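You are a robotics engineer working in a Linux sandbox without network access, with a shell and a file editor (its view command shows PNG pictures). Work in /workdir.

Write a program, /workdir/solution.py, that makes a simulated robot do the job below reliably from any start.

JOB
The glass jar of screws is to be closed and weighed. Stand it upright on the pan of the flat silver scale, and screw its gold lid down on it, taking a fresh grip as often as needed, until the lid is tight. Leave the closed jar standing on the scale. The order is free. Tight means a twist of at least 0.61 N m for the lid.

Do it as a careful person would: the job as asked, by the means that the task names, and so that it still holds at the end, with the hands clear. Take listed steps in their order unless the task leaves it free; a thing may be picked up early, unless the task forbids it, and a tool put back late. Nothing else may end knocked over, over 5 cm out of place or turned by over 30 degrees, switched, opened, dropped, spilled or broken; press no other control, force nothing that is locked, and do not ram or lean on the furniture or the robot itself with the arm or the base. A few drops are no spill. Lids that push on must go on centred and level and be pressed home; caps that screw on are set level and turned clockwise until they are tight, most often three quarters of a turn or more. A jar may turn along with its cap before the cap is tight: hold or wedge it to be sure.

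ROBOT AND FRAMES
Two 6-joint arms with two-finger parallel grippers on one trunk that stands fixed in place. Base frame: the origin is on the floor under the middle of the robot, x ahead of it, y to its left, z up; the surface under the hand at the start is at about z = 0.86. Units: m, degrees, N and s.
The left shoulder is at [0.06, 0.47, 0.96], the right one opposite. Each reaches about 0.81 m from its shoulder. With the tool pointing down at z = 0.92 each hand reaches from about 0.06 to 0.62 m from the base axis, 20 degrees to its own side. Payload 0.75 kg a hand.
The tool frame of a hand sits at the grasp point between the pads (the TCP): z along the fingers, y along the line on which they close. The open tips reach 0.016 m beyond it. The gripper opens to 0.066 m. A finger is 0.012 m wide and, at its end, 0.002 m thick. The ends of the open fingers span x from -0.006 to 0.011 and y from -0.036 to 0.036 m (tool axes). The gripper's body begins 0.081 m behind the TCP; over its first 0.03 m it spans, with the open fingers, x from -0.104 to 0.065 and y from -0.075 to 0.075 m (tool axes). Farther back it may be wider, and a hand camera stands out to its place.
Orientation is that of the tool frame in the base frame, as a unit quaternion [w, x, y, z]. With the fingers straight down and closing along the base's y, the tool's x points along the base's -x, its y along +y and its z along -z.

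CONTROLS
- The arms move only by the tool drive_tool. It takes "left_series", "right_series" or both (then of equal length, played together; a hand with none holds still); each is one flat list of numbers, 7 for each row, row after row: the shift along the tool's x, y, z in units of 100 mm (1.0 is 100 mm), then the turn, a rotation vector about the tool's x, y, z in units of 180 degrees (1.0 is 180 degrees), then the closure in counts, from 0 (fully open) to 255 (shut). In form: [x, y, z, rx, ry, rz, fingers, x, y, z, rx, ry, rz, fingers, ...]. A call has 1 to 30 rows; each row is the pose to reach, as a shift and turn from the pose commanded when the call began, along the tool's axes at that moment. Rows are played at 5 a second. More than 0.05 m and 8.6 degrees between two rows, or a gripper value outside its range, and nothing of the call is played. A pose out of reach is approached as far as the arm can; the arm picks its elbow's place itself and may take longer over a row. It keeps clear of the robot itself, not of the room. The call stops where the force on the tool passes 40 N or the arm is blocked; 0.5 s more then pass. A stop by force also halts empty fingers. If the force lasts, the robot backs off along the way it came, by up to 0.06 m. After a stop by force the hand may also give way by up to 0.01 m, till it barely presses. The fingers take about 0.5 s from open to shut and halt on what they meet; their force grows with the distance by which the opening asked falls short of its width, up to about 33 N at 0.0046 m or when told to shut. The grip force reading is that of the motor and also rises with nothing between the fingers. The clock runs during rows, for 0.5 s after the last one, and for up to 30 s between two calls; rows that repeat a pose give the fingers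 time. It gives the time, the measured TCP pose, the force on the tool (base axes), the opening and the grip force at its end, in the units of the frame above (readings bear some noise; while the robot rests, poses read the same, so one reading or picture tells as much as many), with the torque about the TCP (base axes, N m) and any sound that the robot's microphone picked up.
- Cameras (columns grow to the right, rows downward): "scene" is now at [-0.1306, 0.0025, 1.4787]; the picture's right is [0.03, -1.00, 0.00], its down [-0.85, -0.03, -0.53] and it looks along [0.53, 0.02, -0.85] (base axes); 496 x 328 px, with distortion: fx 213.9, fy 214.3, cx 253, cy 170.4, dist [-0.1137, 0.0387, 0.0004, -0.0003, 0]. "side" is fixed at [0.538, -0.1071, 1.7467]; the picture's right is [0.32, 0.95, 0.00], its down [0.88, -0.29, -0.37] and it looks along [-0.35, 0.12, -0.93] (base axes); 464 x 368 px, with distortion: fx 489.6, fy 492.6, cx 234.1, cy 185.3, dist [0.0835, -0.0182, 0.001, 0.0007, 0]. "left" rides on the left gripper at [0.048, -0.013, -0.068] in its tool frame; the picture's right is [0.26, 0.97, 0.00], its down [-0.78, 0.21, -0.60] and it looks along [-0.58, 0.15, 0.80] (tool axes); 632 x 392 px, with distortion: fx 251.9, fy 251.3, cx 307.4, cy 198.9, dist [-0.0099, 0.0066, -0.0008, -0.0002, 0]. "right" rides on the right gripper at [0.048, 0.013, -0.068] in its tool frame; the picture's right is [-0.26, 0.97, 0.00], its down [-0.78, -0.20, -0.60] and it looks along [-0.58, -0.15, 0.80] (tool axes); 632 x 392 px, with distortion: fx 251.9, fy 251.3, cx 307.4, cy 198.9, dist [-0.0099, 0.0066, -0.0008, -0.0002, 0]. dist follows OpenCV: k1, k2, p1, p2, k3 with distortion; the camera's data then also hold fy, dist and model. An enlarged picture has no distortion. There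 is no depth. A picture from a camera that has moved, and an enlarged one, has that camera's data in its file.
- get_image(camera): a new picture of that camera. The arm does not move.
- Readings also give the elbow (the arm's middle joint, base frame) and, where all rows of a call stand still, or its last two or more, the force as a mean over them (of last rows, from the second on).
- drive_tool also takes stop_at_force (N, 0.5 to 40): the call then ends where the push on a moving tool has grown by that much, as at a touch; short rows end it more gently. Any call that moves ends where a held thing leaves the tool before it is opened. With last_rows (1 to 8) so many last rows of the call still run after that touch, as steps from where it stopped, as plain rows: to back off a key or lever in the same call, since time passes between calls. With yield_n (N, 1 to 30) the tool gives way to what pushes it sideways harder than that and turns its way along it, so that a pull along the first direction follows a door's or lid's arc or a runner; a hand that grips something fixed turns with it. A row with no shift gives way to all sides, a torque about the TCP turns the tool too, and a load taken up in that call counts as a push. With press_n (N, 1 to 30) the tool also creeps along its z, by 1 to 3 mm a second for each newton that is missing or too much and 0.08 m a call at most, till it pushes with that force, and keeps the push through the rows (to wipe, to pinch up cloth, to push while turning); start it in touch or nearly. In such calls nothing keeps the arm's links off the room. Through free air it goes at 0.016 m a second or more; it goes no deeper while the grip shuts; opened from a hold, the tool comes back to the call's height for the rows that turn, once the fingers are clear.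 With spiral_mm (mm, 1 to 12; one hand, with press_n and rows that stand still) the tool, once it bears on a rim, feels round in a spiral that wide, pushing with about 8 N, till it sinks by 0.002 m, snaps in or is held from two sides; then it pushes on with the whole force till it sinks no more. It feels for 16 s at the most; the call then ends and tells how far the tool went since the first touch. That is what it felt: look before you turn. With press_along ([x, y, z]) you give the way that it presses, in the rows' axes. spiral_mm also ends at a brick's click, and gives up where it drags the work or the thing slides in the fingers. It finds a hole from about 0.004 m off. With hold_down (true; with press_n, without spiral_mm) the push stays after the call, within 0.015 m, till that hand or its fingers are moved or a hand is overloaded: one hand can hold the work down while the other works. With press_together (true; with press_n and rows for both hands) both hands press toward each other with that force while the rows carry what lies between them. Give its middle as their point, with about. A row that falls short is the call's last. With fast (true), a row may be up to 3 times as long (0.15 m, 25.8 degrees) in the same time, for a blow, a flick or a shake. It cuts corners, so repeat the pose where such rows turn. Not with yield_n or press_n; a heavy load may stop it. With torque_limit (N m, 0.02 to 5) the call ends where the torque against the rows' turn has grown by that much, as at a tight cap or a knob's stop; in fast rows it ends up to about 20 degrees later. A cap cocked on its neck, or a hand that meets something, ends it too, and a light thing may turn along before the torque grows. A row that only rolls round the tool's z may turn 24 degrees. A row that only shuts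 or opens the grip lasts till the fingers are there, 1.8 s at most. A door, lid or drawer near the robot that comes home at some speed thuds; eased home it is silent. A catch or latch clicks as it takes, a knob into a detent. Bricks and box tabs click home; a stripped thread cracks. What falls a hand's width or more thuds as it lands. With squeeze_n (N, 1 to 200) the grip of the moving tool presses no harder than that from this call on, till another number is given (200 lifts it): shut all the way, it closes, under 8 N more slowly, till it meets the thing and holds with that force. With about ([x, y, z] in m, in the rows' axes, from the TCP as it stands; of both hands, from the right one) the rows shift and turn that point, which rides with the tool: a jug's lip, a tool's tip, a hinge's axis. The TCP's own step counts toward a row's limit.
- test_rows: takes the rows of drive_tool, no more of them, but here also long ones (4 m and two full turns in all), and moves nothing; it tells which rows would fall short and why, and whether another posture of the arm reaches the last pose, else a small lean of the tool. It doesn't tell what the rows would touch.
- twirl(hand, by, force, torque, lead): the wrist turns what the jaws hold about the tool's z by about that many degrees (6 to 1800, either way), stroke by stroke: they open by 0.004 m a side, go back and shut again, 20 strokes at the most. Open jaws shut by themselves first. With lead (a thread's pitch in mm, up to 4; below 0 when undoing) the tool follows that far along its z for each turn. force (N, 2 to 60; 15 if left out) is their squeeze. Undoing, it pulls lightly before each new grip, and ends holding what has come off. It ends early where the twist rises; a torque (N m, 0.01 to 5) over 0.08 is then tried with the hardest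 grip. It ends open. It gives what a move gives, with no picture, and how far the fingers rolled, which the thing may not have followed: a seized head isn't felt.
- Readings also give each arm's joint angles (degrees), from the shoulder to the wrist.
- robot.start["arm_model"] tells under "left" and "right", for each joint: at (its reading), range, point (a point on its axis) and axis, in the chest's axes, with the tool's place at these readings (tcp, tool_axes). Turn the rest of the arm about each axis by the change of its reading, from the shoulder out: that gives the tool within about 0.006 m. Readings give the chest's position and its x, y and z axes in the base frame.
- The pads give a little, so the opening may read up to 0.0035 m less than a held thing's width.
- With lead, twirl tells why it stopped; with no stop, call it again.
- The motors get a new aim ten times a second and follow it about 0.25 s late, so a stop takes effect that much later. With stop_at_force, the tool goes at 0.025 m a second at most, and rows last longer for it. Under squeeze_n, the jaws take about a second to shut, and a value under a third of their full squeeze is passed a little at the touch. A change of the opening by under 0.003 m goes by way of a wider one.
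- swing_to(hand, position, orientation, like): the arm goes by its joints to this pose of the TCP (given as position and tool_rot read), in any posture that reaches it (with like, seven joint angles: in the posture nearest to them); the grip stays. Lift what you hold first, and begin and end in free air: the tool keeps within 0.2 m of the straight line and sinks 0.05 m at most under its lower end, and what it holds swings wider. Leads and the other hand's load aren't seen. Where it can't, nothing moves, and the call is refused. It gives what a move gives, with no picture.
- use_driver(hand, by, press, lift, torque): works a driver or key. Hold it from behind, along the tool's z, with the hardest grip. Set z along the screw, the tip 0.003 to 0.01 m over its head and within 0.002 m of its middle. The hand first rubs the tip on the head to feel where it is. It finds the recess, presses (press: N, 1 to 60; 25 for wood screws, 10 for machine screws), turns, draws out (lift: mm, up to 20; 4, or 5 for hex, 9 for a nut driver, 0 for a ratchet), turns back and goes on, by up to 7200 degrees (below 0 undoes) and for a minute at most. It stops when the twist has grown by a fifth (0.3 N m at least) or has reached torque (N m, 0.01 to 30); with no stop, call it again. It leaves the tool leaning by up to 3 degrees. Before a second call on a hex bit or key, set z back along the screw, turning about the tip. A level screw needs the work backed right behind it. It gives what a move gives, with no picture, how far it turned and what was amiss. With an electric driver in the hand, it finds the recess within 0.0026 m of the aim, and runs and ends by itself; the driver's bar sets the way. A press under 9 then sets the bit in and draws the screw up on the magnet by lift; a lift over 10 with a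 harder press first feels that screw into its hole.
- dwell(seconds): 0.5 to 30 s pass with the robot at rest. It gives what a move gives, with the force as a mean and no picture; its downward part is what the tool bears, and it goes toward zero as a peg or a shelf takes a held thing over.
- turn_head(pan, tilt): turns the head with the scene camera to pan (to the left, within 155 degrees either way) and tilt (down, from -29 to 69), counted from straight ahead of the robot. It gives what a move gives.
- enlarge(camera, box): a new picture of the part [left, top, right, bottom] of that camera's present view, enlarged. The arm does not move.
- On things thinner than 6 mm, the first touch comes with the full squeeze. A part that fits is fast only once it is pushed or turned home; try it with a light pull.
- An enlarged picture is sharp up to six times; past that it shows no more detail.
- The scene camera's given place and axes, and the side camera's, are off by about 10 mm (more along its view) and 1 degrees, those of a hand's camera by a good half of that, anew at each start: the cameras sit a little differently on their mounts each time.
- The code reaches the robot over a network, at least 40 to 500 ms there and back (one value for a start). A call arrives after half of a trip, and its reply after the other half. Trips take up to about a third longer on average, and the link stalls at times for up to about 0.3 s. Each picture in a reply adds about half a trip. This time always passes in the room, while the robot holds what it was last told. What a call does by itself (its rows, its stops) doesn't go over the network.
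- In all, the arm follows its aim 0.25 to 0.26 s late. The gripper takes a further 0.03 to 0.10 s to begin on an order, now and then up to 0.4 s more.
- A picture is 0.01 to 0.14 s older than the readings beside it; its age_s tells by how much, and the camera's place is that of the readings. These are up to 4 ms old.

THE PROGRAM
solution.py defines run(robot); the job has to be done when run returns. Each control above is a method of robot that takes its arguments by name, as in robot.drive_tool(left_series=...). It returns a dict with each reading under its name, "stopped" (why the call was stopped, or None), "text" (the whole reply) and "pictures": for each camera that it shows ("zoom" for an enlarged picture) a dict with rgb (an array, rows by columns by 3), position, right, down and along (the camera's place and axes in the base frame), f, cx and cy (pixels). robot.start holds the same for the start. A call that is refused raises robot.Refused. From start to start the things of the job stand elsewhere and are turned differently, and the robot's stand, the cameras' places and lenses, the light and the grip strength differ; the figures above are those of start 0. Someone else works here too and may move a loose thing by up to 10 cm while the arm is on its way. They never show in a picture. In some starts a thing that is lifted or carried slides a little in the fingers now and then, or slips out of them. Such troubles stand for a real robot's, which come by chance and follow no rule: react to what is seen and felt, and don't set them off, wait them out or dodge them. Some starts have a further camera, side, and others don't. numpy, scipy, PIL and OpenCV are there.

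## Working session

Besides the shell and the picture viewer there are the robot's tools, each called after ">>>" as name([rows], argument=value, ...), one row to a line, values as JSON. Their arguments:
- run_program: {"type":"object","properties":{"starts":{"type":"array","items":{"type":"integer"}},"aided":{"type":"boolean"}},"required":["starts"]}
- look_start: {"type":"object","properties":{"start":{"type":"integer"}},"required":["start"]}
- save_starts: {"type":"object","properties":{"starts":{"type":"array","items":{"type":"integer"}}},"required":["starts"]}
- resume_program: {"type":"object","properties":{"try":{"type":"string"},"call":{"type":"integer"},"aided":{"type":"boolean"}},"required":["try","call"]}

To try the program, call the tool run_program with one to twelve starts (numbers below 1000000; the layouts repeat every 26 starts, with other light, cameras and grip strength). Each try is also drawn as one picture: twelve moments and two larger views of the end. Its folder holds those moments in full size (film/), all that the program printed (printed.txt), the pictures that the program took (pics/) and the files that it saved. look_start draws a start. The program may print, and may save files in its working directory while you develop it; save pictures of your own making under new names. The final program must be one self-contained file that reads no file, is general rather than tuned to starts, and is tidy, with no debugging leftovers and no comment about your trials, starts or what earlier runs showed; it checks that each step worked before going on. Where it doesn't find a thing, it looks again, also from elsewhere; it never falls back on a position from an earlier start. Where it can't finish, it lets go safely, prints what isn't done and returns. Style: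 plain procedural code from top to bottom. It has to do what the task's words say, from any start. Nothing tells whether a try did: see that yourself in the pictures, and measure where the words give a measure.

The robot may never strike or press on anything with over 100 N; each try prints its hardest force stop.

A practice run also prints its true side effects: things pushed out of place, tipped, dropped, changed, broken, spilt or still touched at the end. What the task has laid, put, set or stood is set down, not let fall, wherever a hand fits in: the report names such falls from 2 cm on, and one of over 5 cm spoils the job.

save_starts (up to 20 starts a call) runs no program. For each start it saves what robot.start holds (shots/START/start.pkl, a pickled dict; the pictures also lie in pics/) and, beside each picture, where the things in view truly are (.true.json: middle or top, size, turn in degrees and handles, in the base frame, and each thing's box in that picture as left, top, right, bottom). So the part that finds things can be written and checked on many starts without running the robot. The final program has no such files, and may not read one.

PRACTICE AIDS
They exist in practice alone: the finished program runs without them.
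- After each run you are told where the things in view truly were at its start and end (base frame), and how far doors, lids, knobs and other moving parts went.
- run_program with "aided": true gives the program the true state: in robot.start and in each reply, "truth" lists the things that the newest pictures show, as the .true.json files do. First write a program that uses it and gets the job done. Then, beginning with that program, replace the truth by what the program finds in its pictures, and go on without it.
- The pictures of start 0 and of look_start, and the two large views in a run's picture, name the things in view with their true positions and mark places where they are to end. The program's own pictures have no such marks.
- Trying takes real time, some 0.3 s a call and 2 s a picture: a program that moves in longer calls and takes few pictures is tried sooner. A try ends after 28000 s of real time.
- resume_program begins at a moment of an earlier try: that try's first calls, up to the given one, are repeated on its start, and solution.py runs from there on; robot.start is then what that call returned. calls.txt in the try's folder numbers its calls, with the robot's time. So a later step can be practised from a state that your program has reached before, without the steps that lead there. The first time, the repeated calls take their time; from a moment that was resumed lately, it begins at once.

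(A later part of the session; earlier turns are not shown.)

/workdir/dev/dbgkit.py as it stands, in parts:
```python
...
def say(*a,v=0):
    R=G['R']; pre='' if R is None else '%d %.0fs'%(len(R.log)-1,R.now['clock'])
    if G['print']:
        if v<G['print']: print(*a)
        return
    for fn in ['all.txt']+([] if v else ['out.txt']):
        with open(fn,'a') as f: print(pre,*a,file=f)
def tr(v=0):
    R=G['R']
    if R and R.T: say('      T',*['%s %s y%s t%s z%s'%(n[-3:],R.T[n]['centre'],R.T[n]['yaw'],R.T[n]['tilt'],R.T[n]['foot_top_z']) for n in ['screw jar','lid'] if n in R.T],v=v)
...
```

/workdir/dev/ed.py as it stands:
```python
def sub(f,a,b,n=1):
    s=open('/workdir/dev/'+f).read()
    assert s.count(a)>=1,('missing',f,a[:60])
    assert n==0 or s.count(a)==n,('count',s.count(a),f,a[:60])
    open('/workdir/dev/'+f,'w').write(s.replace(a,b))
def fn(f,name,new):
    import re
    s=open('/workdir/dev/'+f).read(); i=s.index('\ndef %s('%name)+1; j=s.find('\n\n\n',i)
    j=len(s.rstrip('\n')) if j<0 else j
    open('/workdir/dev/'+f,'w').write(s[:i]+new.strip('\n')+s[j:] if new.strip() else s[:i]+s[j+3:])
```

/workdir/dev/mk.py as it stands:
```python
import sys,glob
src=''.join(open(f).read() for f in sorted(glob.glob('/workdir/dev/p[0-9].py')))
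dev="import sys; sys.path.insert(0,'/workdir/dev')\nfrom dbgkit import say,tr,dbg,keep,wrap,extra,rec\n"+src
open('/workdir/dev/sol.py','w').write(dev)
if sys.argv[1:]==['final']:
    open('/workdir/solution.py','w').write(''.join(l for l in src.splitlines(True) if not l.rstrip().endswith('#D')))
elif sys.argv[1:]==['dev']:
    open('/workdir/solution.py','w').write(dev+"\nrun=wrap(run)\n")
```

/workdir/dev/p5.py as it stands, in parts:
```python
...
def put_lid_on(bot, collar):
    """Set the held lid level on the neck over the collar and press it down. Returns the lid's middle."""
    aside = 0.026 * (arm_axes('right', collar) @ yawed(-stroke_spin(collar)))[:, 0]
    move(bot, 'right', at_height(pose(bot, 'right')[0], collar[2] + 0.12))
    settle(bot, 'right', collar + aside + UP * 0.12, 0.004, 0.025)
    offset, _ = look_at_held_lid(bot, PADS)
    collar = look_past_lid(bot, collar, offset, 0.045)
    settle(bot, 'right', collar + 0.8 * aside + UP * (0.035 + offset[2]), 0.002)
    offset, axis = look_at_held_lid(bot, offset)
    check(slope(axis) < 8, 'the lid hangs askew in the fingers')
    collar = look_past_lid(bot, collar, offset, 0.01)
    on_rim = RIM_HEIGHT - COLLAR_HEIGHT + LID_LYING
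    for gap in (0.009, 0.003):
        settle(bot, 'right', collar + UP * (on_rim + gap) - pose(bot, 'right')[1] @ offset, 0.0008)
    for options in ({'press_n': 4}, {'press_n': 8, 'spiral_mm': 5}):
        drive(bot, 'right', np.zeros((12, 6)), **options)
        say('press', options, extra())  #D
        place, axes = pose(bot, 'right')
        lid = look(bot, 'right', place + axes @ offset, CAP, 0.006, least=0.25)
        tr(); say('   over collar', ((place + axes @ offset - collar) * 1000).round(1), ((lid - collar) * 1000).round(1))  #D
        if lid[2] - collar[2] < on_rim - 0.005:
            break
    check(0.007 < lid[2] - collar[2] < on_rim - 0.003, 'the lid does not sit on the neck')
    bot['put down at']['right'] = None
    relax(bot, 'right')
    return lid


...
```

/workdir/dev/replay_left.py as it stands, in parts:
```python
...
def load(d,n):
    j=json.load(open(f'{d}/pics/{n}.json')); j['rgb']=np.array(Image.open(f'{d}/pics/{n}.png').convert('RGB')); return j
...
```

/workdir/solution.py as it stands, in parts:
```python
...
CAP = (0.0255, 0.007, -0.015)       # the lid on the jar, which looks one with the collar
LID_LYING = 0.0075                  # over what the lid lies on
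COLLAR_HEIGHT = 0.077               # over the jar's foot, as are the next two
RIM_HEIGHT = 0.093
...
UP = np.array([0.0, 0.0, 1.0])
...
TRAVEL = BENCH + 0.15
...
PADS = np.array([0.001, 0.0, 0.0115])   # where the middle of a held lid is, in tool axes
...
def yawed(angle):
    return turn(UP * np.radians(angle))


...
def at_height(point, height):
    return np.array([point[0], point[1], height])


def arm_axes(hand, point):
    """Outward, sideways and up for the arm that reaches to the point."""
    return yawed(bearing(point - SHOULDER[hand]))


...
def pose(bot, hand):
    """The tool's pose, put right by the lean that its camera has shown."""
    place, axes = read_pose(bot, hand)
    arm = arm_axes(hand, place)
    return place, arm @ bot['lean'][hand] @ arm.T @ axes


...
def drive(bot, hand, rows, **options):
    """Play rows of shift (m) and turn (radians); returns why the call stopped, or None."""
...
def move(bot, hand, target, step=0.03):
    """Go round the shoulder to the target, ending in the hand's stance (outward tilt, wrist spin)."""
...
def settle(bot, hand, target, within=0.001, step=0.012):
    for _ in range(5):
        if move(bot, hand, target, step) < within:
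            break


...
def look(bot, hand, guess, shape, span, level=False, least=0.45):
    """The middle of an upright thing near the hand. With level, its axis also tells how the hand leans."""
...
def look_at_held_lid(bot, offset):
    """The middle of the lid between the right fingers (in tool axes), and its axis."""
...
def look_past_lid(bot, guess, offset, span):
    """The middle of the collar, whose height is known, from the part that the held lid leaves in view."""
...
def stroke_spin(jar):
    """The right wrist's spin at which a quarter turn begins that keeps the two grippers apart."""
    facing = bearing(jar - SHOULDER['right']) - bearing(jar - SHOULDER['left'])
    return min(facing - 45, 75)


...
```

View /workdir/dev/a.png

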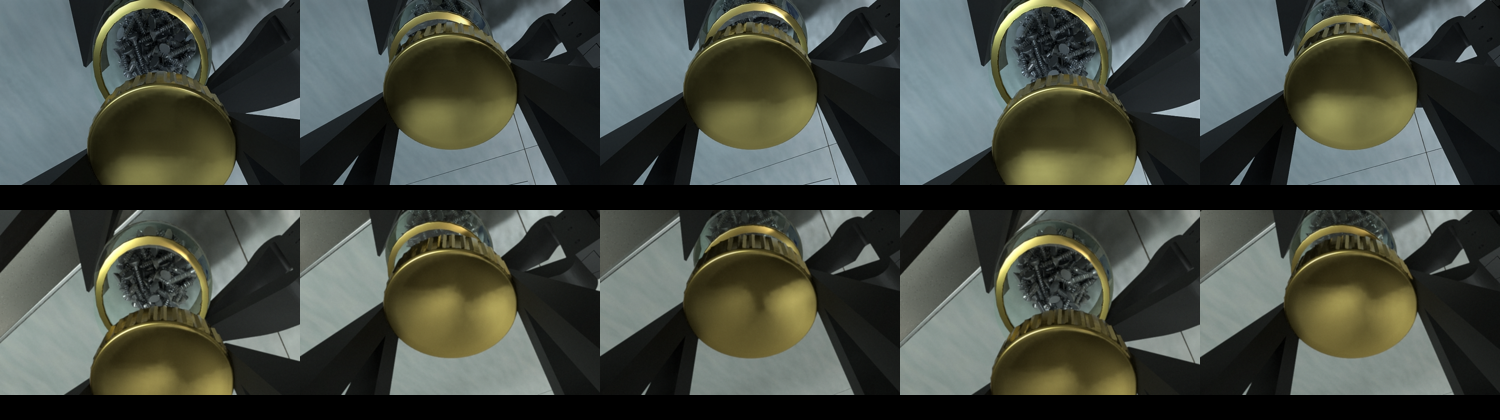

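```bash
cd /workdir/runs; grep -H "over collar" 01[5-9]*/all.txt 02*/all.txt | sed -E 's|_start|:|; s|/all.txt:[0-9]+ [0-9]+s +over collar||; s/ +/ /g' | awk '{printf "%s | ", $0} END {print ""}' | cut -c1-3200; grep -A3 "press " 029_start225/all.txt | cut -c1-200 | head -8; sed -n 36,62p ../dev/p5.py | grep "#D"
```

```text
015:11 [ 0.4 0.1 23.7] [-0.3 1. 24.8] | 015:11 [-1.6 -1.4 14.2] [-1.7 -1.5 15.3] | 015:12 [ 0.3 -0.1 16.5] [ 0.4 0. 16.4] | 015:14 [ 0.4 0.4 16.6] [ 0.5 0.3 16.8] | 015:17 [ 1.4 3.2 23.3] [ 3. 2.6 22.3] | 015:17 [ 2.6 -0.6 15.6] [ 0.7 -1.1 16.5] | 015:18 [ 2.3 2.2 23.8] [ 2.4 2.2 24. ] | 015:18 [-0.9 -0.7 14.4] [-0.7 -0.7 15.2] | 015:19 [-0.2 0. 15. ] [-0.1 0.1 15.3] | 015:20 [ 1.3 2.1 24.1] [ 1.4 2.1 23.7] | 015:20 [-1.5 -2.4 15.4] [-1.8 -2. 15.6] | 015:22 [ 0.5 -0.1 22.5] [-0.3 1. 24.1] | 015:22 [ 0.5 0.9 14.7] [ 0.6 1.3 15.5] | 015:23 [ 0.9 1.9 15.4] [ 0.8 2. 15.7] | 015:25 [ 0.6 0.2 22.8] [ 0.5 0.2 23.6] | 015:25 [-3.1 -2.7 14.4] [-3. -2.8 15. ] | 015:8 [-0. 0.3 14.4] [ 0.1 0.2 14.6] | 016:13 [-0.5 0.7 25.4] [-1.7 2.5 27.6] | 016:13 [ 4.2 3.8 16.1] [ 3.2 4.4 16.3] | 016:18 [ 1.5 1.7 23.9] [ 1.3 2.4 24.9] | 016:18 [-0.5 0.2 14. ] [-0.3 0.1 14.9] | 016:21 [ 0.5 -0.6 15.1] [ 0.8 -0.7 15.1] | 016:4 [ 1.3 1.9 22.5] [ 1.5 1.7 22.7] | 016:4 [-1.7 -0.6 14. ] [-1.8 -0.7 14.9] | 016:7 [ 1.3 0.1 23.6] [ 1. 0.6 24.3] | 016:7 [-0.7 -0.7 14.2] [-0.8 -0.8 15. ] | 016:9 [ 0.2 0.7 14.8] [ 0.4 0.5 15.3] | 017:13 [ 0.2 1.1 23.2] [-1.5 3.7 26.4] | 017:13 [-0.9 1.6 14.7] [-0.6 1.5 15.1] | 017:17 [ 2.8 3.1 22.7] [ 3.7 2.6 22.6] | 017:17 [ 2.7 -5.5 17.1] [-1. -2.8 16.4] | 017:6 [-0.6 0.2 15.4] [-0.5 0.5 15.7] | 017:9 [ 0.2 0.1 15.1] [ 0.4 0.1 15.3] | 018:29 [ 1.1 0.8 23. ] [ 1. 0.8 23.4] | 018:29 [-0.5 0.1 14.5] [-0.6 -0. 14.7] | 018:35 [ 0.5 0.5 22.4] [ 0.3 1.4 23.4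] | 018:35 [-3.9 -0.2 14.3] [-3.7 -0.5 15.2] | 018:43 [ 0.9 0.9 22.9] [ 1.1 0.7 23.1] | 018:43 [-2.7 -2.4 14.8] [-2.5 -2.5 15.3] | 018:44 [ 0.6 1.2 14.5] [ 0.9 1. 14.7] | 019:13 [ 0. 0.5 15. ] [ 0.2 0.5 15.3] | 019:39 [ 0.8 1.7 14.7] [ 0.9 1.5 15.1] | 019:4 [ 1.1 0.1 22. ] [ 0.8 0.4 22.4] | 019:4 [-2.9 -1.6 13.5] [-3.1 -1.4 15.4] | 019:43 [ 0.3 -1. 14.4] [ 0.5 -1.1 14.6] | 021:100 [ 1.1 0.8 22.6] [ 0.2 2.1 24.1] | 021:100 [-0.2 0.9 14.8] [ 0.1 0.7 14.7] | 021:101 [ 1.9 1.4 14.8] [ 2.1 1.2 15. ] | 021:102 [ 1.6 2.2 23.8] [ 3.2 1.5 23.1] | 021:102 [ 0.8 1.1 15.6] [ 0.6 1.2 15.9] | 021:13 [ 0.1 1.6 15.3] [ 0.3 1.6 15.4] | 021:35 [-0.5 0.6 15. ] [-0.4 0.7 15.2] | 021:43 [ 1.9 4. 22.9] [ 2.7 3.6 22.9] | 021:43 [ 1.4 -2.8 16.4] [-0.5 -1.1 18.2] | 022:101 [ 0.8 0.6 15.1] [ 0.9 0.7 15.1] | 022:103 [ 0.3 0.2 23.6] [ 0.2 0.5 24.3] | 022:103 [-4.5 -5.2 14.8] [-4.8 -4.8 15.7] | 022:104 [ 0.2 1.1 23.3] [ 1.7 0.5 22.4] | 022:104 [-2.8 -2.9 14.3] [-2.6 -3. 14.8] | 022:105 [-0.2 -0.2 15.1] [-0. -0.2 15.2] | 022:106 [ 1.5 1.5 23.7] [ 0.9 2.3 24.8] | 022:106 [ 4.5 3.7 13.3] [ 4.7 3.5 15.1] | 022:35 [ 0.2 3.1 23.1] [ 0.4 2.8 23.2] | 022:35 [-2.6 -0.7 14.8] [-2.4 -0.9 15. ] | 023:100 [ 1.2 1.8 17.5] [ 0.3 2.6 19.2] | 023:100 [-0.3 0.5 16.1] [-1.2 1.3 17.6] | 023:104 [-0.5 -0.8 28.6] [ 1.4 -0.4 30.2] | 023:104 [ 2.9 9.2 25.1] [ 5.2 8.7 25.8] | 023:104 [ 0.5 -1. 14.9] [ 0.6 -0.9 14.9] | 023:106 [-0.1 0.1 15.2] [ 0.3 0.1 15.3] | 024:100 [-0.2 0.5 15.1] [-0. 0.5 15.2] | 024:104 [ 0.6 -0.5 15. ] [ 0.9 -0.4 15.2] | 024:106 [-0.1 0.7 14.5] [ 0.2 0.6 14.7] | 027:210 [-0.2 0.5 14.8] [ 0. 0.2 14.8] | 027:214 [ 1.6 1.9 23.3] [ 1.2 2.6 24.4] | 027:214 [ 2. 2.3 12.8] [ 1. 2.9 15.5] | 027:217 [-0.2 0.2 14.6] [ 0.7 -0. 14.8] | 027:22
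114 172s press {'press_n': 4} []
115 172s look r [ 0.3872 -0.1164  0.9603] [-0.2 -0.3] seen 0.80 rel [ -0.1  -0.2 -10.7]
115 172s       T jar [0.387, -0.124, 0.906] y-138.0 t0 z[0.86, 0.953] lid [0.389, -0.12, 0.961] y-107.0 t0 z[0.953, 0.968]
115 172s    over collar [ 1.2  2.4 22.9] [ 2.   2.1 22.9]
116 188s press {'press_n': 8, 'spiral_mm': 5} ['the right tool went since the first touch: [0.0026, -0.005, -0.0095]', 'stopped in row 12 (right hand): it sank and bears again, or is held from two sid
117 188s look r [ 0.3861 -0.1201  0.9556] [ 0.2 -0.1] seen 0.62 rel [-4.2  1.2 -6.4]
117 188s       T jar [0.388, -0.124, 0.907] y-138.0 t0 z[0.86, 0.953] lid [0.39, -0.125, 0.956] y-110.0 t12 z[0.943, 0.969]
117 188s    over collar [ 4.2 -2.4 13.9] [ 0.9 -1.6 18.2]
        say('press', options, extra())  #D
        tr(); say('   over collar', ((place + axes @ offset - collar) * 1000).round(1), ((lid - collar) * 1000).round(1))  #D
```

```bash
cd /workdir/dev; cat > seat.py <<'EOF'
import sys,pickle,glob,numpy as np
ns={}; exec(open('final_v2.py').read(),ns)
R=[]
def tru(r):
    t={x['name']:x for x in r.get('truth',[]) if 'name' in x}
    return t
for d in [d for p in sys.argv[1:] for d in sorted(glob.glob('/workdir/runs/%s*'%p))]:
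    try: L=pickle.load(open(d+'/log.pkl','rb'))
    except Exception: continue
    for i,(n,k,r) in enumerate(L):
        if k.get('press_n')==4 and n.startswith('drive'):
            t=tru(L[i+1][2])
            if 'lid' not in t or 'screw jar' not in t: print('no truth',d,list(t)[:3]); continue
            lid,jar=np.array(t['lid']['middle']),np.array(t['screw jar']['middle'])
            A=ns['arm_axes']('right',jar)
            drift=(np.array(r['right_position'])-L[i-1][2]['right_position'])@A*1000
            off=(lid-jar)@A*1000
            R.append(np.r_[off,drift,ns['stroke_spin'](jar)])
R=np.array(R); np.set_printoptions(precision=1,suppress=True,linewidth=200)
rim=R[:,2]>51
print(len(R),'presses, on rim',rim.sum())
for nm,m in(('rim',rim),('seated',~rim)):
    if m.any(): print(nm,'true off (out,side,z) mean',R[m,:3].mean(0),'sd',R[m,:3].std(0),'| drift in press',R[m,3:6].mean(0),'sd',R[m,3:6].std(0),'spin',R[m,6].mean().round())
print('rim out ',R[rim,0]); print('rim side',R[rim,1]); print('rim drift out',R[rim,3]); print('seated drift out',R[~rim,3])
EOF
python3 seat.py 015 016 017 018 019 021 022 024 027 029; grep -A60 "press {'press_n': 8" /workdir/runs/029_start225/all.txt | grep -E "T jar|TROUBLE|stroke|turn" | cut -c1-170 | head -8
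```

```text
117 188s       T jar [0.388, -0.124, 0.907] y-138.0 t0 z[0.86, 0.953] lid [0.39, -0.125, 0.956] y-110.0 t12 z[0.943, 0.969]
120 198s stroke 152.6 M 0.18 -0.14 0.0551 0.0486 [ 0.3915 -0.1205  0.9592] 
120 198s       T jar [0.394, -0.121, 0.907] y-137.0 t1 z[0.86, 0.954] lid [0.395, -0.121, 0.954] y154.0 t4 z[0.944, 0.963]
128 213s stroke 91.8 M -0.05 0.03 0.0551 0.0496 [ 0.3883 -0.1209  0.9628] stopped in row 7 (right hand): the torque grew by the amount asked; the commande
144 234s       T jar [0.391, -0.123, 0.907] y-137.0 t1 z[0.86, 0.954] lid [0.391, -0.123, 0.951] y61.0 t1 z[0.943, 0.959]Traceback (most recent call last):
  File "/workdir/dev/seat.py", line 14, in <module>
    lid,jar=np.array(t['lid']['middle']),np.array(t['screw jar']['middle'])
                     ~~~~~~~~^^^^^^^^^^
KeyError: 'middle'
```

```bash
cd /workdir/dev; grep -A8 "^def tr" dbgkit.py | cut -c1-260
```

```text
def tr(v=0):
    R=G['R']
    if R and R.T: say('      T',*['%s %s y%s t%s z%s'%(n[-3:],R.T[n]['centre'],R.T[n]['yaw'],R.T[n]['tilt'],R.T[n]['foot_top_z']) for n in ['screw jar','lid'] if n in R.T],v=v)
def extra():
    return [l[:150] for l in G['R'].now['text'].split('\n') if not re.match(r'(left_|right_|chest|head|clock|\w+ joints allow)',l)]
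def dbg(view,u,ok,txt="",S=200):
    m=(u.max(0)+u.min(0))/2; k=S/(np.ptp(u,axis=0).max()*1.45); M=np.array([[k,0,S/2-k*m[0]],[0,k,S/2-k*m[1]]])
    im=cv2.warpAffine(np.ascontiguousarray(view['rgb'][:,:,::-1]),M,(S,S),flags=cv2.INTER_CUBIC)
    for a,o in zip(u,ok): cv2.circle(im,tuple(np.round((M[:,:2]@a+M[:,2])*16).astype(int).tolist()),9,(255,0,0) if o else (0,0,255),-1,cv2.LINE_AA,4)
```

```bash
cd /workdir/dev; sed -i "s/\['middle'\]/['centre']/g" seat.py; python3 seat.py 015 016 017 018 019 021 022 024 027 029
```

```text
51 presses, on rim 25
rim true off (out,side,z) mean [ 2.  -0.3 54.4] sd [2.1 1.1 0.9] | drift in press [ 1.6  0.1 -3.4] sd [1.2 0.4 0.9] spin 65.0
seated true off (out,side,z) mean [-0.3 -0.3 45.4] sd [0.5 0.5 1.2] | drift in press [  0.5   0.  -11.3] sd [0.8 0.6 1.7] spin 66.0
rim out  [ 2.2  5.   2.8  3.3  2.8 -1.4  0.8 -1.3  1.4  2.8  1.4 -2.1  6.4  1.2  2.8  2.1 -1.4  4.2  4.3  0.6  2.8  0.7  1.6  1.5  4.3]
rim side [ 0.4  2.1 -1.5 -1.4 -0.6 -1.5 -0.6 -1.5 -0.   1.4 -1.5 -0.8  0.6 -1.6 -0.1 -0.7 -1.4 -0.4  1.4  0.8 -0.  -0.7  1.3 -1.3  1.3]
rim drift out [ 0.6  2.8  3.5  3.3  2.3  0.2 -0.1 -0.2  2.3  2.   0.6  1.5  3.7  0.8  0.7  0.4  1.4  2.9  3.6  0.   0.5  1.6  2.4  1.6  2.7]
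seated drift out [ 0.3  0.8  0.4  0.9  0.2 -0.1  0.3 -0.5  0.2  1.2  0.3  0.1  2.5 -0.   2.7  1.3 -0.   1.1 -0.3 -0.4 -0.4  0.1  0.6  0.6 -0.   0.4]
```

```bash
cd /workdir/dev; cat > inj4.py <<'EOF'

class Done(Exception): pass
def put_lid_on(bot, collar0):
    res={'old':[], 'new':[]}
    for variant in ('new','old')*5:
        collar=collar0
        aside = 0.026 * (arm_axes('right', collar) @ yawed(-stroke_spin(collar)))[:, 0]
        move(bot, 'right', at_height(pose(bot, 'right')[0], collar[2] + 0.12))
        settle(bot, 'right', collar + aside + UP * 0.12, 0.004, 0.025)
        offset, _ = look_at_held_lid(bot, PADS)
        collar = look_past_lid(bot, collar, offset, 0.045)
        settle(bot, 'right', collar + 0.8 * aside + UP * (0.035 + offset[2]), 0.002)
        offset, axis = look_at_held_lid(bot, offset)
        collar = look_past_lid(bot, collar, offset, 0.01)
        on_rim = RIM_HEIGHT - COLLAR_HEIGHT + LID_LYING
        for gap in (0.009, 0.003):
            settle(bot, 'right', collar + UP * (on_rim + gap) - pose(bot, 'right')[1] @ offset, 0.0008)
        if variant=='new':
            move(bot, 'right', collar + UP * (on_rim - 0.003) - pose(bot, 'right')[1] @ offset, 0.002)
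        drive(bot, 'right', np.zeros((12, 6)), press_n=4)
        place, axes = pose(bot, 'right')
        lid = look(bot, 'right', place + axes @ offset, CAP, 0.006, least=0.25)
        tr(); res[variant].append(round((lid[2]-collar[2])*1000))
        move(bot, 'right', at_height(pose(bot, 'right')[0], TRAVEL + 0.01), 0.008)
    print(res)
    raise Done()
_run=run
def run(robot):
    try: _run(robot)
    except Done: pass
EOF
grep -A14 "^def wrap" dbgkit.py | cut -c1-160; python3 mk.py dev && cat inj4.py >> ../solution.py
```

```text
def wrap(run):
    def f(robot):
        R=Log(robot)
        try: run(R)
        except Exception: say(traceback.format_exc()); raise
        finally: pickle.dump(LOOKS,open('looks.pkl','wb')); pickle.dump(R.log,open('log.pkl','wb')); sheet('dbg.png')
    return f
```

>>> run_program(starts=[225,228,43,214], aided=true)

```text
start 225: the program ran to its end; ended at 438 s after 281 calls; force stops 0; side effects: screw jar is still touched; screw jar/cap is still touched; picture: runs/030_start225/film.png
truly, at the start (base frame, m): screw jar middle [0.485, -0.031, 0.906], turned -140.0 degrees; kitchen scale pan top [0.418, 0.15, 0.878], turned -90.0 degrees; kitchen scale tare button middle [0.314, 0.095, 0.879], slid to -0.0 (shut 0.0, open 0.002); lid middle [0.3, -0.02, 0.867], turned -90.0 degrees; kitchen scale middle [0.4, 0.15, 0.869], turned -90.0 degrees; test card middle [0.31, 0.325, 0.86], turned 0.0 degrees; label roll middle [0.6, 0.05, 0.886], turned -90.0 degrees; rubber stamp middle [0.6, 0.31, 0.899], turned -80.0 degrees
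truly, at the end (base frame, m): screw jar middle [0.387, -0.124, 0.907], turned -139.0 degrees; kitchen scale pan top [0.418, 0.15, 0.878], turned -90.0 degrees; lid middle [0.387, -0.12, 1.01], turned -108.0 degrees; kitchen scale tare button middle [0.314, 0.095, 0.879], slid to -0.0 (shut 0.0, open 0.002); label roll middle [0.6, 0.05, 0.886], turned -90.0 degrees; kitchen scale middle [0.4, 0.15, 0.869], turned -90.0 degrees; relay socket middle [0.618, -0.305, 0.869], turned -89.0 degrees; relay socket middle [0.637, -0.312, 0.885], turned -50.0 degrees; long rail clamp middle [0.593, -0.38, 0.866], turned -90.0 degrees; relay socket middle [0.668, -0.304, 0.869], turned -89.0 degrees; relay socket middle [0.667, -0.313, 0.897], turned -106.0 degrees; relay socket middle [0.63, -0.369, 0.869], turned -67.0 degrees; relay socket middle [0.632, -0.373, 0.885], turned -70.0 degrees; relay socket middle [0.644, -0.389, 0.899], turned 117.0 degrees; grey push button middle [0.716, -0.322, 0.877], turned -49.0 degrees; grey terminal block with a red wire middle [0.594, -0.449, 0.864], turned -90.0 degrees
truly, parts that move: kitchen scale tare button slides from 0 (shut) to 2 (open) mm: -0 at the start, -0 to -0 on the way, -0 at the end; printer power switch turns from -25 (shut) to 25 (open) degrees: -25 at the start, -25 to -25 on the way, -25 at the end; print key slides from 0 (shut) to 4 (open) mm: -0 at the start, -0 to -0 on the way, -0 at the end; dryer heat dial turns from -50 (shut) to 50 (open) degrees: -50 at the start, -50 to -50 on the way, -50 at the end; dryer heat switch turns from -25 (shut) to 25 (open) degrees: -25 at the start, -25 to -25 on the way, -25 at the end; dryer door turns from 0 (shut) to 110 (open) degrees: 0 at the start, 0 to 0 on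 the way, 0 at the end; printer lid turns from 0 (shut) to 105 (open) degrees: -0 at the start, -0 to -0 on the way, -0 at the end
{'old': [15, 23, 23, 15, 23], 'new': [22, 23, 23, 23, 23]}

start 228: the program ran to its end; ended at 360 s after 228 calls; force stops 0; side effects: screw jar is still touched; screw jar/cap is still touched; picture: runs/030_start228/film.png
truly, at the start (base frame, m): screw jar middle [0.262, -0.159, 0.906], turned -145.0 degrees; kitchen scale pan top [0.418, 0.1, 0.878], turned -90.0 degrees; microfibre cloth middle [0.412, 0.498, 0.863], its own corners [[0.287, 0.626, 0.863], [0.282, 0.382, 0.864], [0.529, 0.376, 0.863], [0.533, 0.619, 0.864]], 100% lying open; lid middle [0.3, -0.07, 0.867], turned -90.0 degrees; test card middle [0.31, 0.275, 0.86], turned 0.0 degrees; dryer door middle [0.729, 0.548, 0.988], turned to 0.0 degrees (shut 0.0, open 110.0); dryer heat dial middle [0.731, 0.4, 0.986], turned to -50.0 degrees (shut -50.0, open 50.0); rubber stamp middle [0.6, 0.26, 0.899], turned -80.0 degrees; dryer heat switch middle [0.726, 0.4, 0.915], turned to -25.0 degrees (shut -25.0, open 25.0); kitchen scale tare button middle [0.314, 0.045, 0.879], slid to -0.0 (shut 0.0, open 0.002); short rail clamp middle [0.595, -0.403, 0.866], turned -81.0 degrees; relay socket middle [0.618, -0.355, 0.869], turned -89.0 degrees; relay socket middle [0.637, -0.361, 0.885], turned -50.0 degrees; long rail clamp middle [0.593, -0.43, 0.866], turned -90.0 degrees; relay socket middle [0.632, -0.423, 0.885], turned -70.0 degrees; relay socket middle [0.667, -0.363, 0.897], turned -106.0 degrees
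truly, at the end (base frame, m): screw jar middle [0.261, -0.158, 0.907], turned -146.0 degrees; kitchen scale pan top [0.418, 0.1, 0.878], turned -90.0 degrees; lid middle [0.263, -0.155, 1.01], turned -17.0 degrees; kitchen scale tare button middle [0.314, 0.045, 0.879], slid to -0.0 (shut 0.0, open 0.002); kitchen scale middle [0.4, 0.1, 0.869], turned -90.0 degrees; label roll middle [0.6, 0.0, 0.886], turned -90.0 degrees; relay socket middle [0.618, -0.355, 0.869], turned -89.0 degrees; short rail clamp middle [0.595, -0.403, 0.866], turned -81.0 degrees; relay socket middle [0.637, -0.361, 0.885], turned -50.0 degrees; long rail clamp middle [0.593, -0.43, 0.866], turned -90.0 degrees; test card middle [0.31, 0.275, 0.86], turned 0.0 degrees; relay socket middle [0.63, -0.419, 0.869], turned -67.0 degrees; relay socket middle [0.668, -0.354, 0.869], turned -89.0 degrees; relay socket middle [0.667, -0.363, 0.897], turned -106.0 degrees
truly, parts that move: dryer door turns from 0 (shut) to 110 (open) degrees: 0 at the start, 0 to 0 on the way, 0 at the end; dryer heat dial turns from -50 (shut) to 50 (open) degrees: -50 at the start, -50 to -50 on the way, -50 at the end; dryer heat switch turns from -25 (shut) to 25 (open) degrees: -25 at the start, -25 to -25 on the way, -25 at the end; kitchen scale tare button slides from 0 (shut) to 2 (open) mm: -0 at the start, -0 to -0 on the way, -0 at the end; print key slides from 0 (shut) to 4 (open) mm: -0 at the start, -0 to -0 on the way, -0 at the end; printer lid turns from 0 (shut) to 105 (open) degrees: -0 at the start, -0 to -0 on the way, -0 at the end; grey push button cap slides from 0 (shut) to 5 (open) mm: -0 at the start, -0 to -0 on the way, -0 at the end
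{'old': [24, 23, 15, 18, 23], 'new': [15, 15, 15, 15, 15]}

start 43: the program ran to its end; ended at 411 s after 270 calls; force stops 0; side effects: screw jar is still touched; screw jar/cap is still touched; picture: runs/030_start43/film.png
truly, at the start (base frame, m): screw jar middle [0.485, -0.031, 0.906], turned -140.0 degrees; kitchen scale pan top [0.418, 0.15, 0.878], turned -90.0 degrees; kitchen scale tare button middle [0.314, 0.095, 0.879], slid to -0.0 (shut 0.0, open 0.002); lid middle [0.3, -0.02, 0.867], turned -90.0 degrees; kitchen scale middle [0.4, 0.15, 0.869], turned -90.0 degrees; test card middle [0.31, 0.325, 0.86], turned 0.0 degrees; label roll middle [0.6, 0.05, 0.886], turned -90.0 degrees; rubber stamp middle [0.6, 0.31, 0.899], turned -80.0 degrees
truly, at the end (base frame, m): screw jar middle [0.386, -0.132, 0.907], turned -137.0 degrees; kitchen scale pan top [0.418, 0.15, 0.878], turned -90.0 degrees; lid middle [0.388, -0.13, 1.01], turned -116.0 degrees; kitchen scale tare button middle [0.314, 0.095, 0.879], slid to -0.0 (shut 0.0, open 0.002); label roll middle [0.6, 0.05, 0.886], turned -90.0 degrees; relay socket middle [0.618, -0.305, 0.869], turned -89.0 degrees; kitchen scale middle [0.4, 0.15, 0.869], turned -90.0 degrees; short rail clamp middle [0.595, -0.353, 0.866], turned -81.0 degrees; relay socket middle [0.637, -0.312, 0.885], turned -50.0 degrees; long rail clamp middle [0.593, -0.38, 0.866], turned -90.0 degrees; relay socket middle [0.668, -0.304, 0.869], turned -89.0 degrees; relay socket middle [0.667, -0.313, 0.897], turned -106.0 degrees; relay socket middle [0.63, -0.369, 0.869], turned -67.0 degrees; relay socket middle [0.632, -0.373, 0.885], turned -70.0 degrees; relay socket middle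 [0.644, -0.389, 0.899], turned 117.0 degrees; grey push button middle [0.716, -0.322, 0.877], turned -49.0 degrees
truly, parts that move: kitchen scale tare button slides from 0 (shut) to 2 (open) mm: -0 at the start, -0 to -0 on the way, -0 at the end; printer power switch turns from -25 (shut) to 25 (open) degrees: -25 at the start, -25 to -25 on the way, -25 at the end; dryer heat dial turns from -50 (shut) to 50 (open) degrees: -50 at the start, -50 to -50 on the way, -50 at the end; dryer heat switch turns from -25 (shut) to 25 (open) degrees: -25 at the start, -25 to -25 on the way, -25 at the end; print key slides from 0 (shut) to 4 (open) mm: -0 at the start, -0 to -0 on the way, -0 at the end; dryer door turns from 0 (shut) to 110 (open) degrees: 0 at the start, 0 to 0 on the way, 0 at the end; printer lid turns from 0 (shut) to 105 (open) degrees: -0 at the start, -0 to -0 on the way, -0 at the end
{'old': [23, 23, 23, 23, 24], 'new': [23, 23, 22, 22, 22]}

start 214: the program ran to its end; ended at 517 s after 284 calls; force stops 0; side effects: screw jar is still touched; screw jar/cap is still touched; picture: runs/030_start214/film.png
truly, at the start (base frame, m): screw jar middle [0.513, -0.107, 0.906], turned 163.0 degrees; kitchen scale pan top [0.518, 0.1, 0.878], turned -90.0 degrees; kitchen scale tare button middle [0.414, 0.045, 0.879], slid to -0.0 (shut 0.0, open 0.002); lid middle [0.4, -0.07, 0.867], turned -90.0 degrees; kitchen scale middle [0.5, 0.1, 0.869], turned -90.0 degrees; test card middle [0.41, 0.275, 0.86], turned 0.0 degrees
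truly, at the end (base frame, m): screw jar middle [0.396, -0.173, 0.907], turned 163.0 degrees; kitchen scale pan top [0.518, 0.1, 0.878], turned -90.0 degrees; lid middle [0.395, -0.174, 1.015], turned -23.0 degrees; kitchen scale tare button middle [0.414, 0.045, 0.879], slid to -0.0 (shut 0.0, open 0.002); kitchen scale middle [0.5, 0.1, 0.869], turned -90.0 degrees; label roll middle [0.7, 0.0, 0.886], turned -90.0 degrees; relay socket middle [0.718, -0.355, 0.869], turned -89.0 degrees; short rail clamp middle [0.695, -0.403, 0.866], turned -81.0 degrees; relay socket middle [0.737, -0.361, 0.885], turned -50.0 degrees; long rail clamp middle [0.693, -0.43, 0.866], turned -90.0 degrees; relay socket middle [0.768, -0.354, 0.869], turned -89.0 degrees; relay socket middle [0.767, -0.363, 0.897], turned -106.0 degrees; relay socket middle [0.73, -0.419, 0.869], turned -67.0 degrees; relay socket middle [0.732, -0.423, 0.885], turned -70.0 degrees; relay socket middle [0.744, -0.439, 0.899], turned 117.0 degrees; grey terminal block with a red wire middle [0.694, -0.499, 0.864], turned -90.0 degrees
truly, parts that move: kitchen scale tare button slides from 0 (shut) to 2 (open) mm: -0 at the start, -0 to -0 on the way, -0 at the end; dryer heat dial turns from -50 (shut) to 50 (open) degrees: -50 at the start, -50 to -50 on the way, -50 at the end; dryer heat switch turns from -25 (shut) to 25 (open) degrees: -25 at the start, -25 to -25 on the way, -25 at the end; printer power switch turns from -25 (shut) to 25 (open) degrees: -25 at the start, -25 to -25 on the way, -25 at the end; print key slides from 0 (shut) to 4 (open) mm: -0 at the start, -0 to -0 on the way, -0 at the end; grey push button cap slides from 0 (shut) to 5 (open) mm: -0 at the start, -0 to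 -0 on the way, -0 at the end
{'old': [22, 20, 25, 22, 15], 'new': [15, 15, 15, 15, 15]}
```

```bash
cd /workdir/dev; python3 seat.py 030_start225 030_start43 | grep -E "^rim (out|side|drift)"; for s in 43 228; do echo == $s; n=$(grep -n "T jar" /workdir/runs/030_start$s/all.txt | tail -2 | head -1 | cut -d: -f1); sed -n "$((n-9)),${n}p" /workdir/runs/030_start$s/all.txt | sed -E 's/ +/ /g' | cut -c1-150; grep "look r" /workdir/runs/030_start$s/all.txt | grep -E " 0\.93[0-9]* ?\]" | tail -3 | sed -E 's/ +/ /g'; done
```

```text
rim out  [3.5 2.8 2.2 2.1 2.8 2.9 2.2 2.9 2.1 4.2 4.3 2.1 2.8 2.8 4.2 3.5 3.5 2.8]
rim side [-0.8 -0.1  2.1  0.6 -0.1  1.3  2.1  1.3  0.7 -0.1  1.3 -0.7 -1.5 -0.1 -1.5 -0.8 -2.2 -0.1]
rim drift out [ 0.6  0.1  0.3  0.1  0.2  0.1  0.   0.7  0.   1.5  1.1 -0.1  0.5  0.7  0.1  1.4  0.6  1. ]
== 43
245 371s held lid [ 1.1 -0.2 11.5] at [ 0.4062 -0.1349 0.9728] [-1.8 0.4] seen 0.90 0.0486
246 371s past lid [ 0.3861 -0.127 0.9378] seen 0.52
247 373s move r [ 0.387 -0.127 0.982] err [0.3 0.6 1.8] q [ 4. 82. 62.]
248 375s move r [ 0.387 -0.127 0.982] err [-0.7 0.8 0.4] q [ 4. 82. 62.]
249 376s move r [ 0.387 -0.127 0.982] err [-0.5 0.3 0.2] q [ 4. 82. 62.]
250 378s move r [ 0.387 -0.127 0.976] err [-1.1 0. -2.2] q [ 4. 80. 62.]
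251 380s move r [ 0.387 -0.127 0.976] err [-0.5 0.4 0.1] q [ 4. 81. 62.]
252 382s move r [ 0.387 -0.127 0.97 ] err [ 1.2 -0.4 1.9] q [ 4. 80. 61.]
254 385s look r [ 0.3887 -0.1276 0.9601] [-0.1 -0.2] seen 0.81 rel [ -0.5 -0.2 -11.6]
254 385s T jar [0.386, -0.132, 0.906] y-137.0 t0 z[0.86, 0.953] lid [0.39, -0.131, 0.96] y-117.0 t1 z[0.952, 0.968]
58 78s look r [ 0.3854 -0.129 0.9379] [-0.8 -0.5] seen 1.00 rel [ 2. -14.4 -85.5]
60 81s look r [ 0.3859 -0.1285 0.9377] [-1. 0.2] seen 1.00 rel [ -0.2 -0.7 -41.7]
62 83s look r [ 0.3848 -0.1284 0.9378] [0.3 0. ] seen 1.00 rel [ -0.4 -0.8 -40.3]
== 228
198 311s move r [ 0.279 -0.167 0.982] err [ 1.5 -0.4 -0.5] q [ 4. 75. 72.]
199 311s held lid [ 0.9 -0.4 10.4] at [ 0.28 -0.1676 0.9716] [-1.3 -0.7] seen 0.91 0.0486
200 311s past lid [ 0.2597 -0.1593 0.9369] seen 0.67
201 314s move r [ 0.261 -0.159 0.98 ] err [-0.8 0.4 0.2] q [ 4. 75. 72.]
202 316s move r [ 0.261 -0.159 0.98 ] err [ 0.6 -0.4 0.2] q [ 4. 75. 72.]
203 317s move r [ 0.261 -0.159 0.974] err [ 0.1 -0.5 1.3] q [ 4. 74. 72.]
204 319s move r [ 0.261 -0.159 0.974] err [-0.2 -0.4 -1. ] q [ 4. 73. 72.]
205 321s move r [ 0.261 -0.159 0.968] err [-0. -0. 1.1] q [ 4. 73. 72.]
207 324s look r [ 0.2601 -0.1589 0.9522] [-0.1 -0.2] seen 0.92 rel [ -0.9 -0. -10.2]
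207 324s T jar [0.261, -0.158, 0.907] y-146.0 t0 z[0.86, 0.953] lid [0.261, -0.158, 0.952] y-17.0 t1 z[0.944, 0.96]
16 21s look r [ 0.2567 -0.1582 0.9348] [ 2. -2.2] seen 1.00 rel [ 3.3 -5.3 -91. ]
18 24s look r [ 0.2592 -0.1593 0.9361] [ 2.5 -2.2] seen 1.00 rel [ 0.6 -1.3 -39. ]
20 26s look r [ 0.2608 -0.1603 0.9371] [ 0.1 -0.2] seen 1.00 rel [ 0. 0.2 -39.1]
```

```bash
cd /workdir/dev && cat > /tmp/e.py <<'EOF'
import sys; sys.path.insert(0,'/workdir/dev')
from ed import sub
sub('p5.py',"""    for options in ({'press_n': 4}, {'press_n': 8, 'spiral_mm': 5}):
""","""    # The soft arm drifts outward as it presses, so the lid is led over the rim first.
    move(bot, 'right', collar + UP * (on_rim - 0.003) - pose(bot, 'right')[1] @ offset, 0.002)
    for options in ({'press_n': 4}, {'press_n': 8, 'spiral_mm': 5}):
""")
EOF
python3 /tmp/e.py && python3 mk.py final && cp ../solution.py final_v3.py && md5sum ../solution.py && diff final_v2.py final_v3.py; grep -c "say(\|dbg\|truth\|#D\|open(" ../solution.py
```

```text
9d01b42f06a58a154d82672b86a514ee  ../solution.py
812a813,814
>     # The soft arm drifts outward as it presses, so the lid is led over the rim first.
>     move(bot, 'right', collar + UP * (on_rim - 0.003) - pose(bot, 'right')[1] @ offset, 0.002)
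0
```

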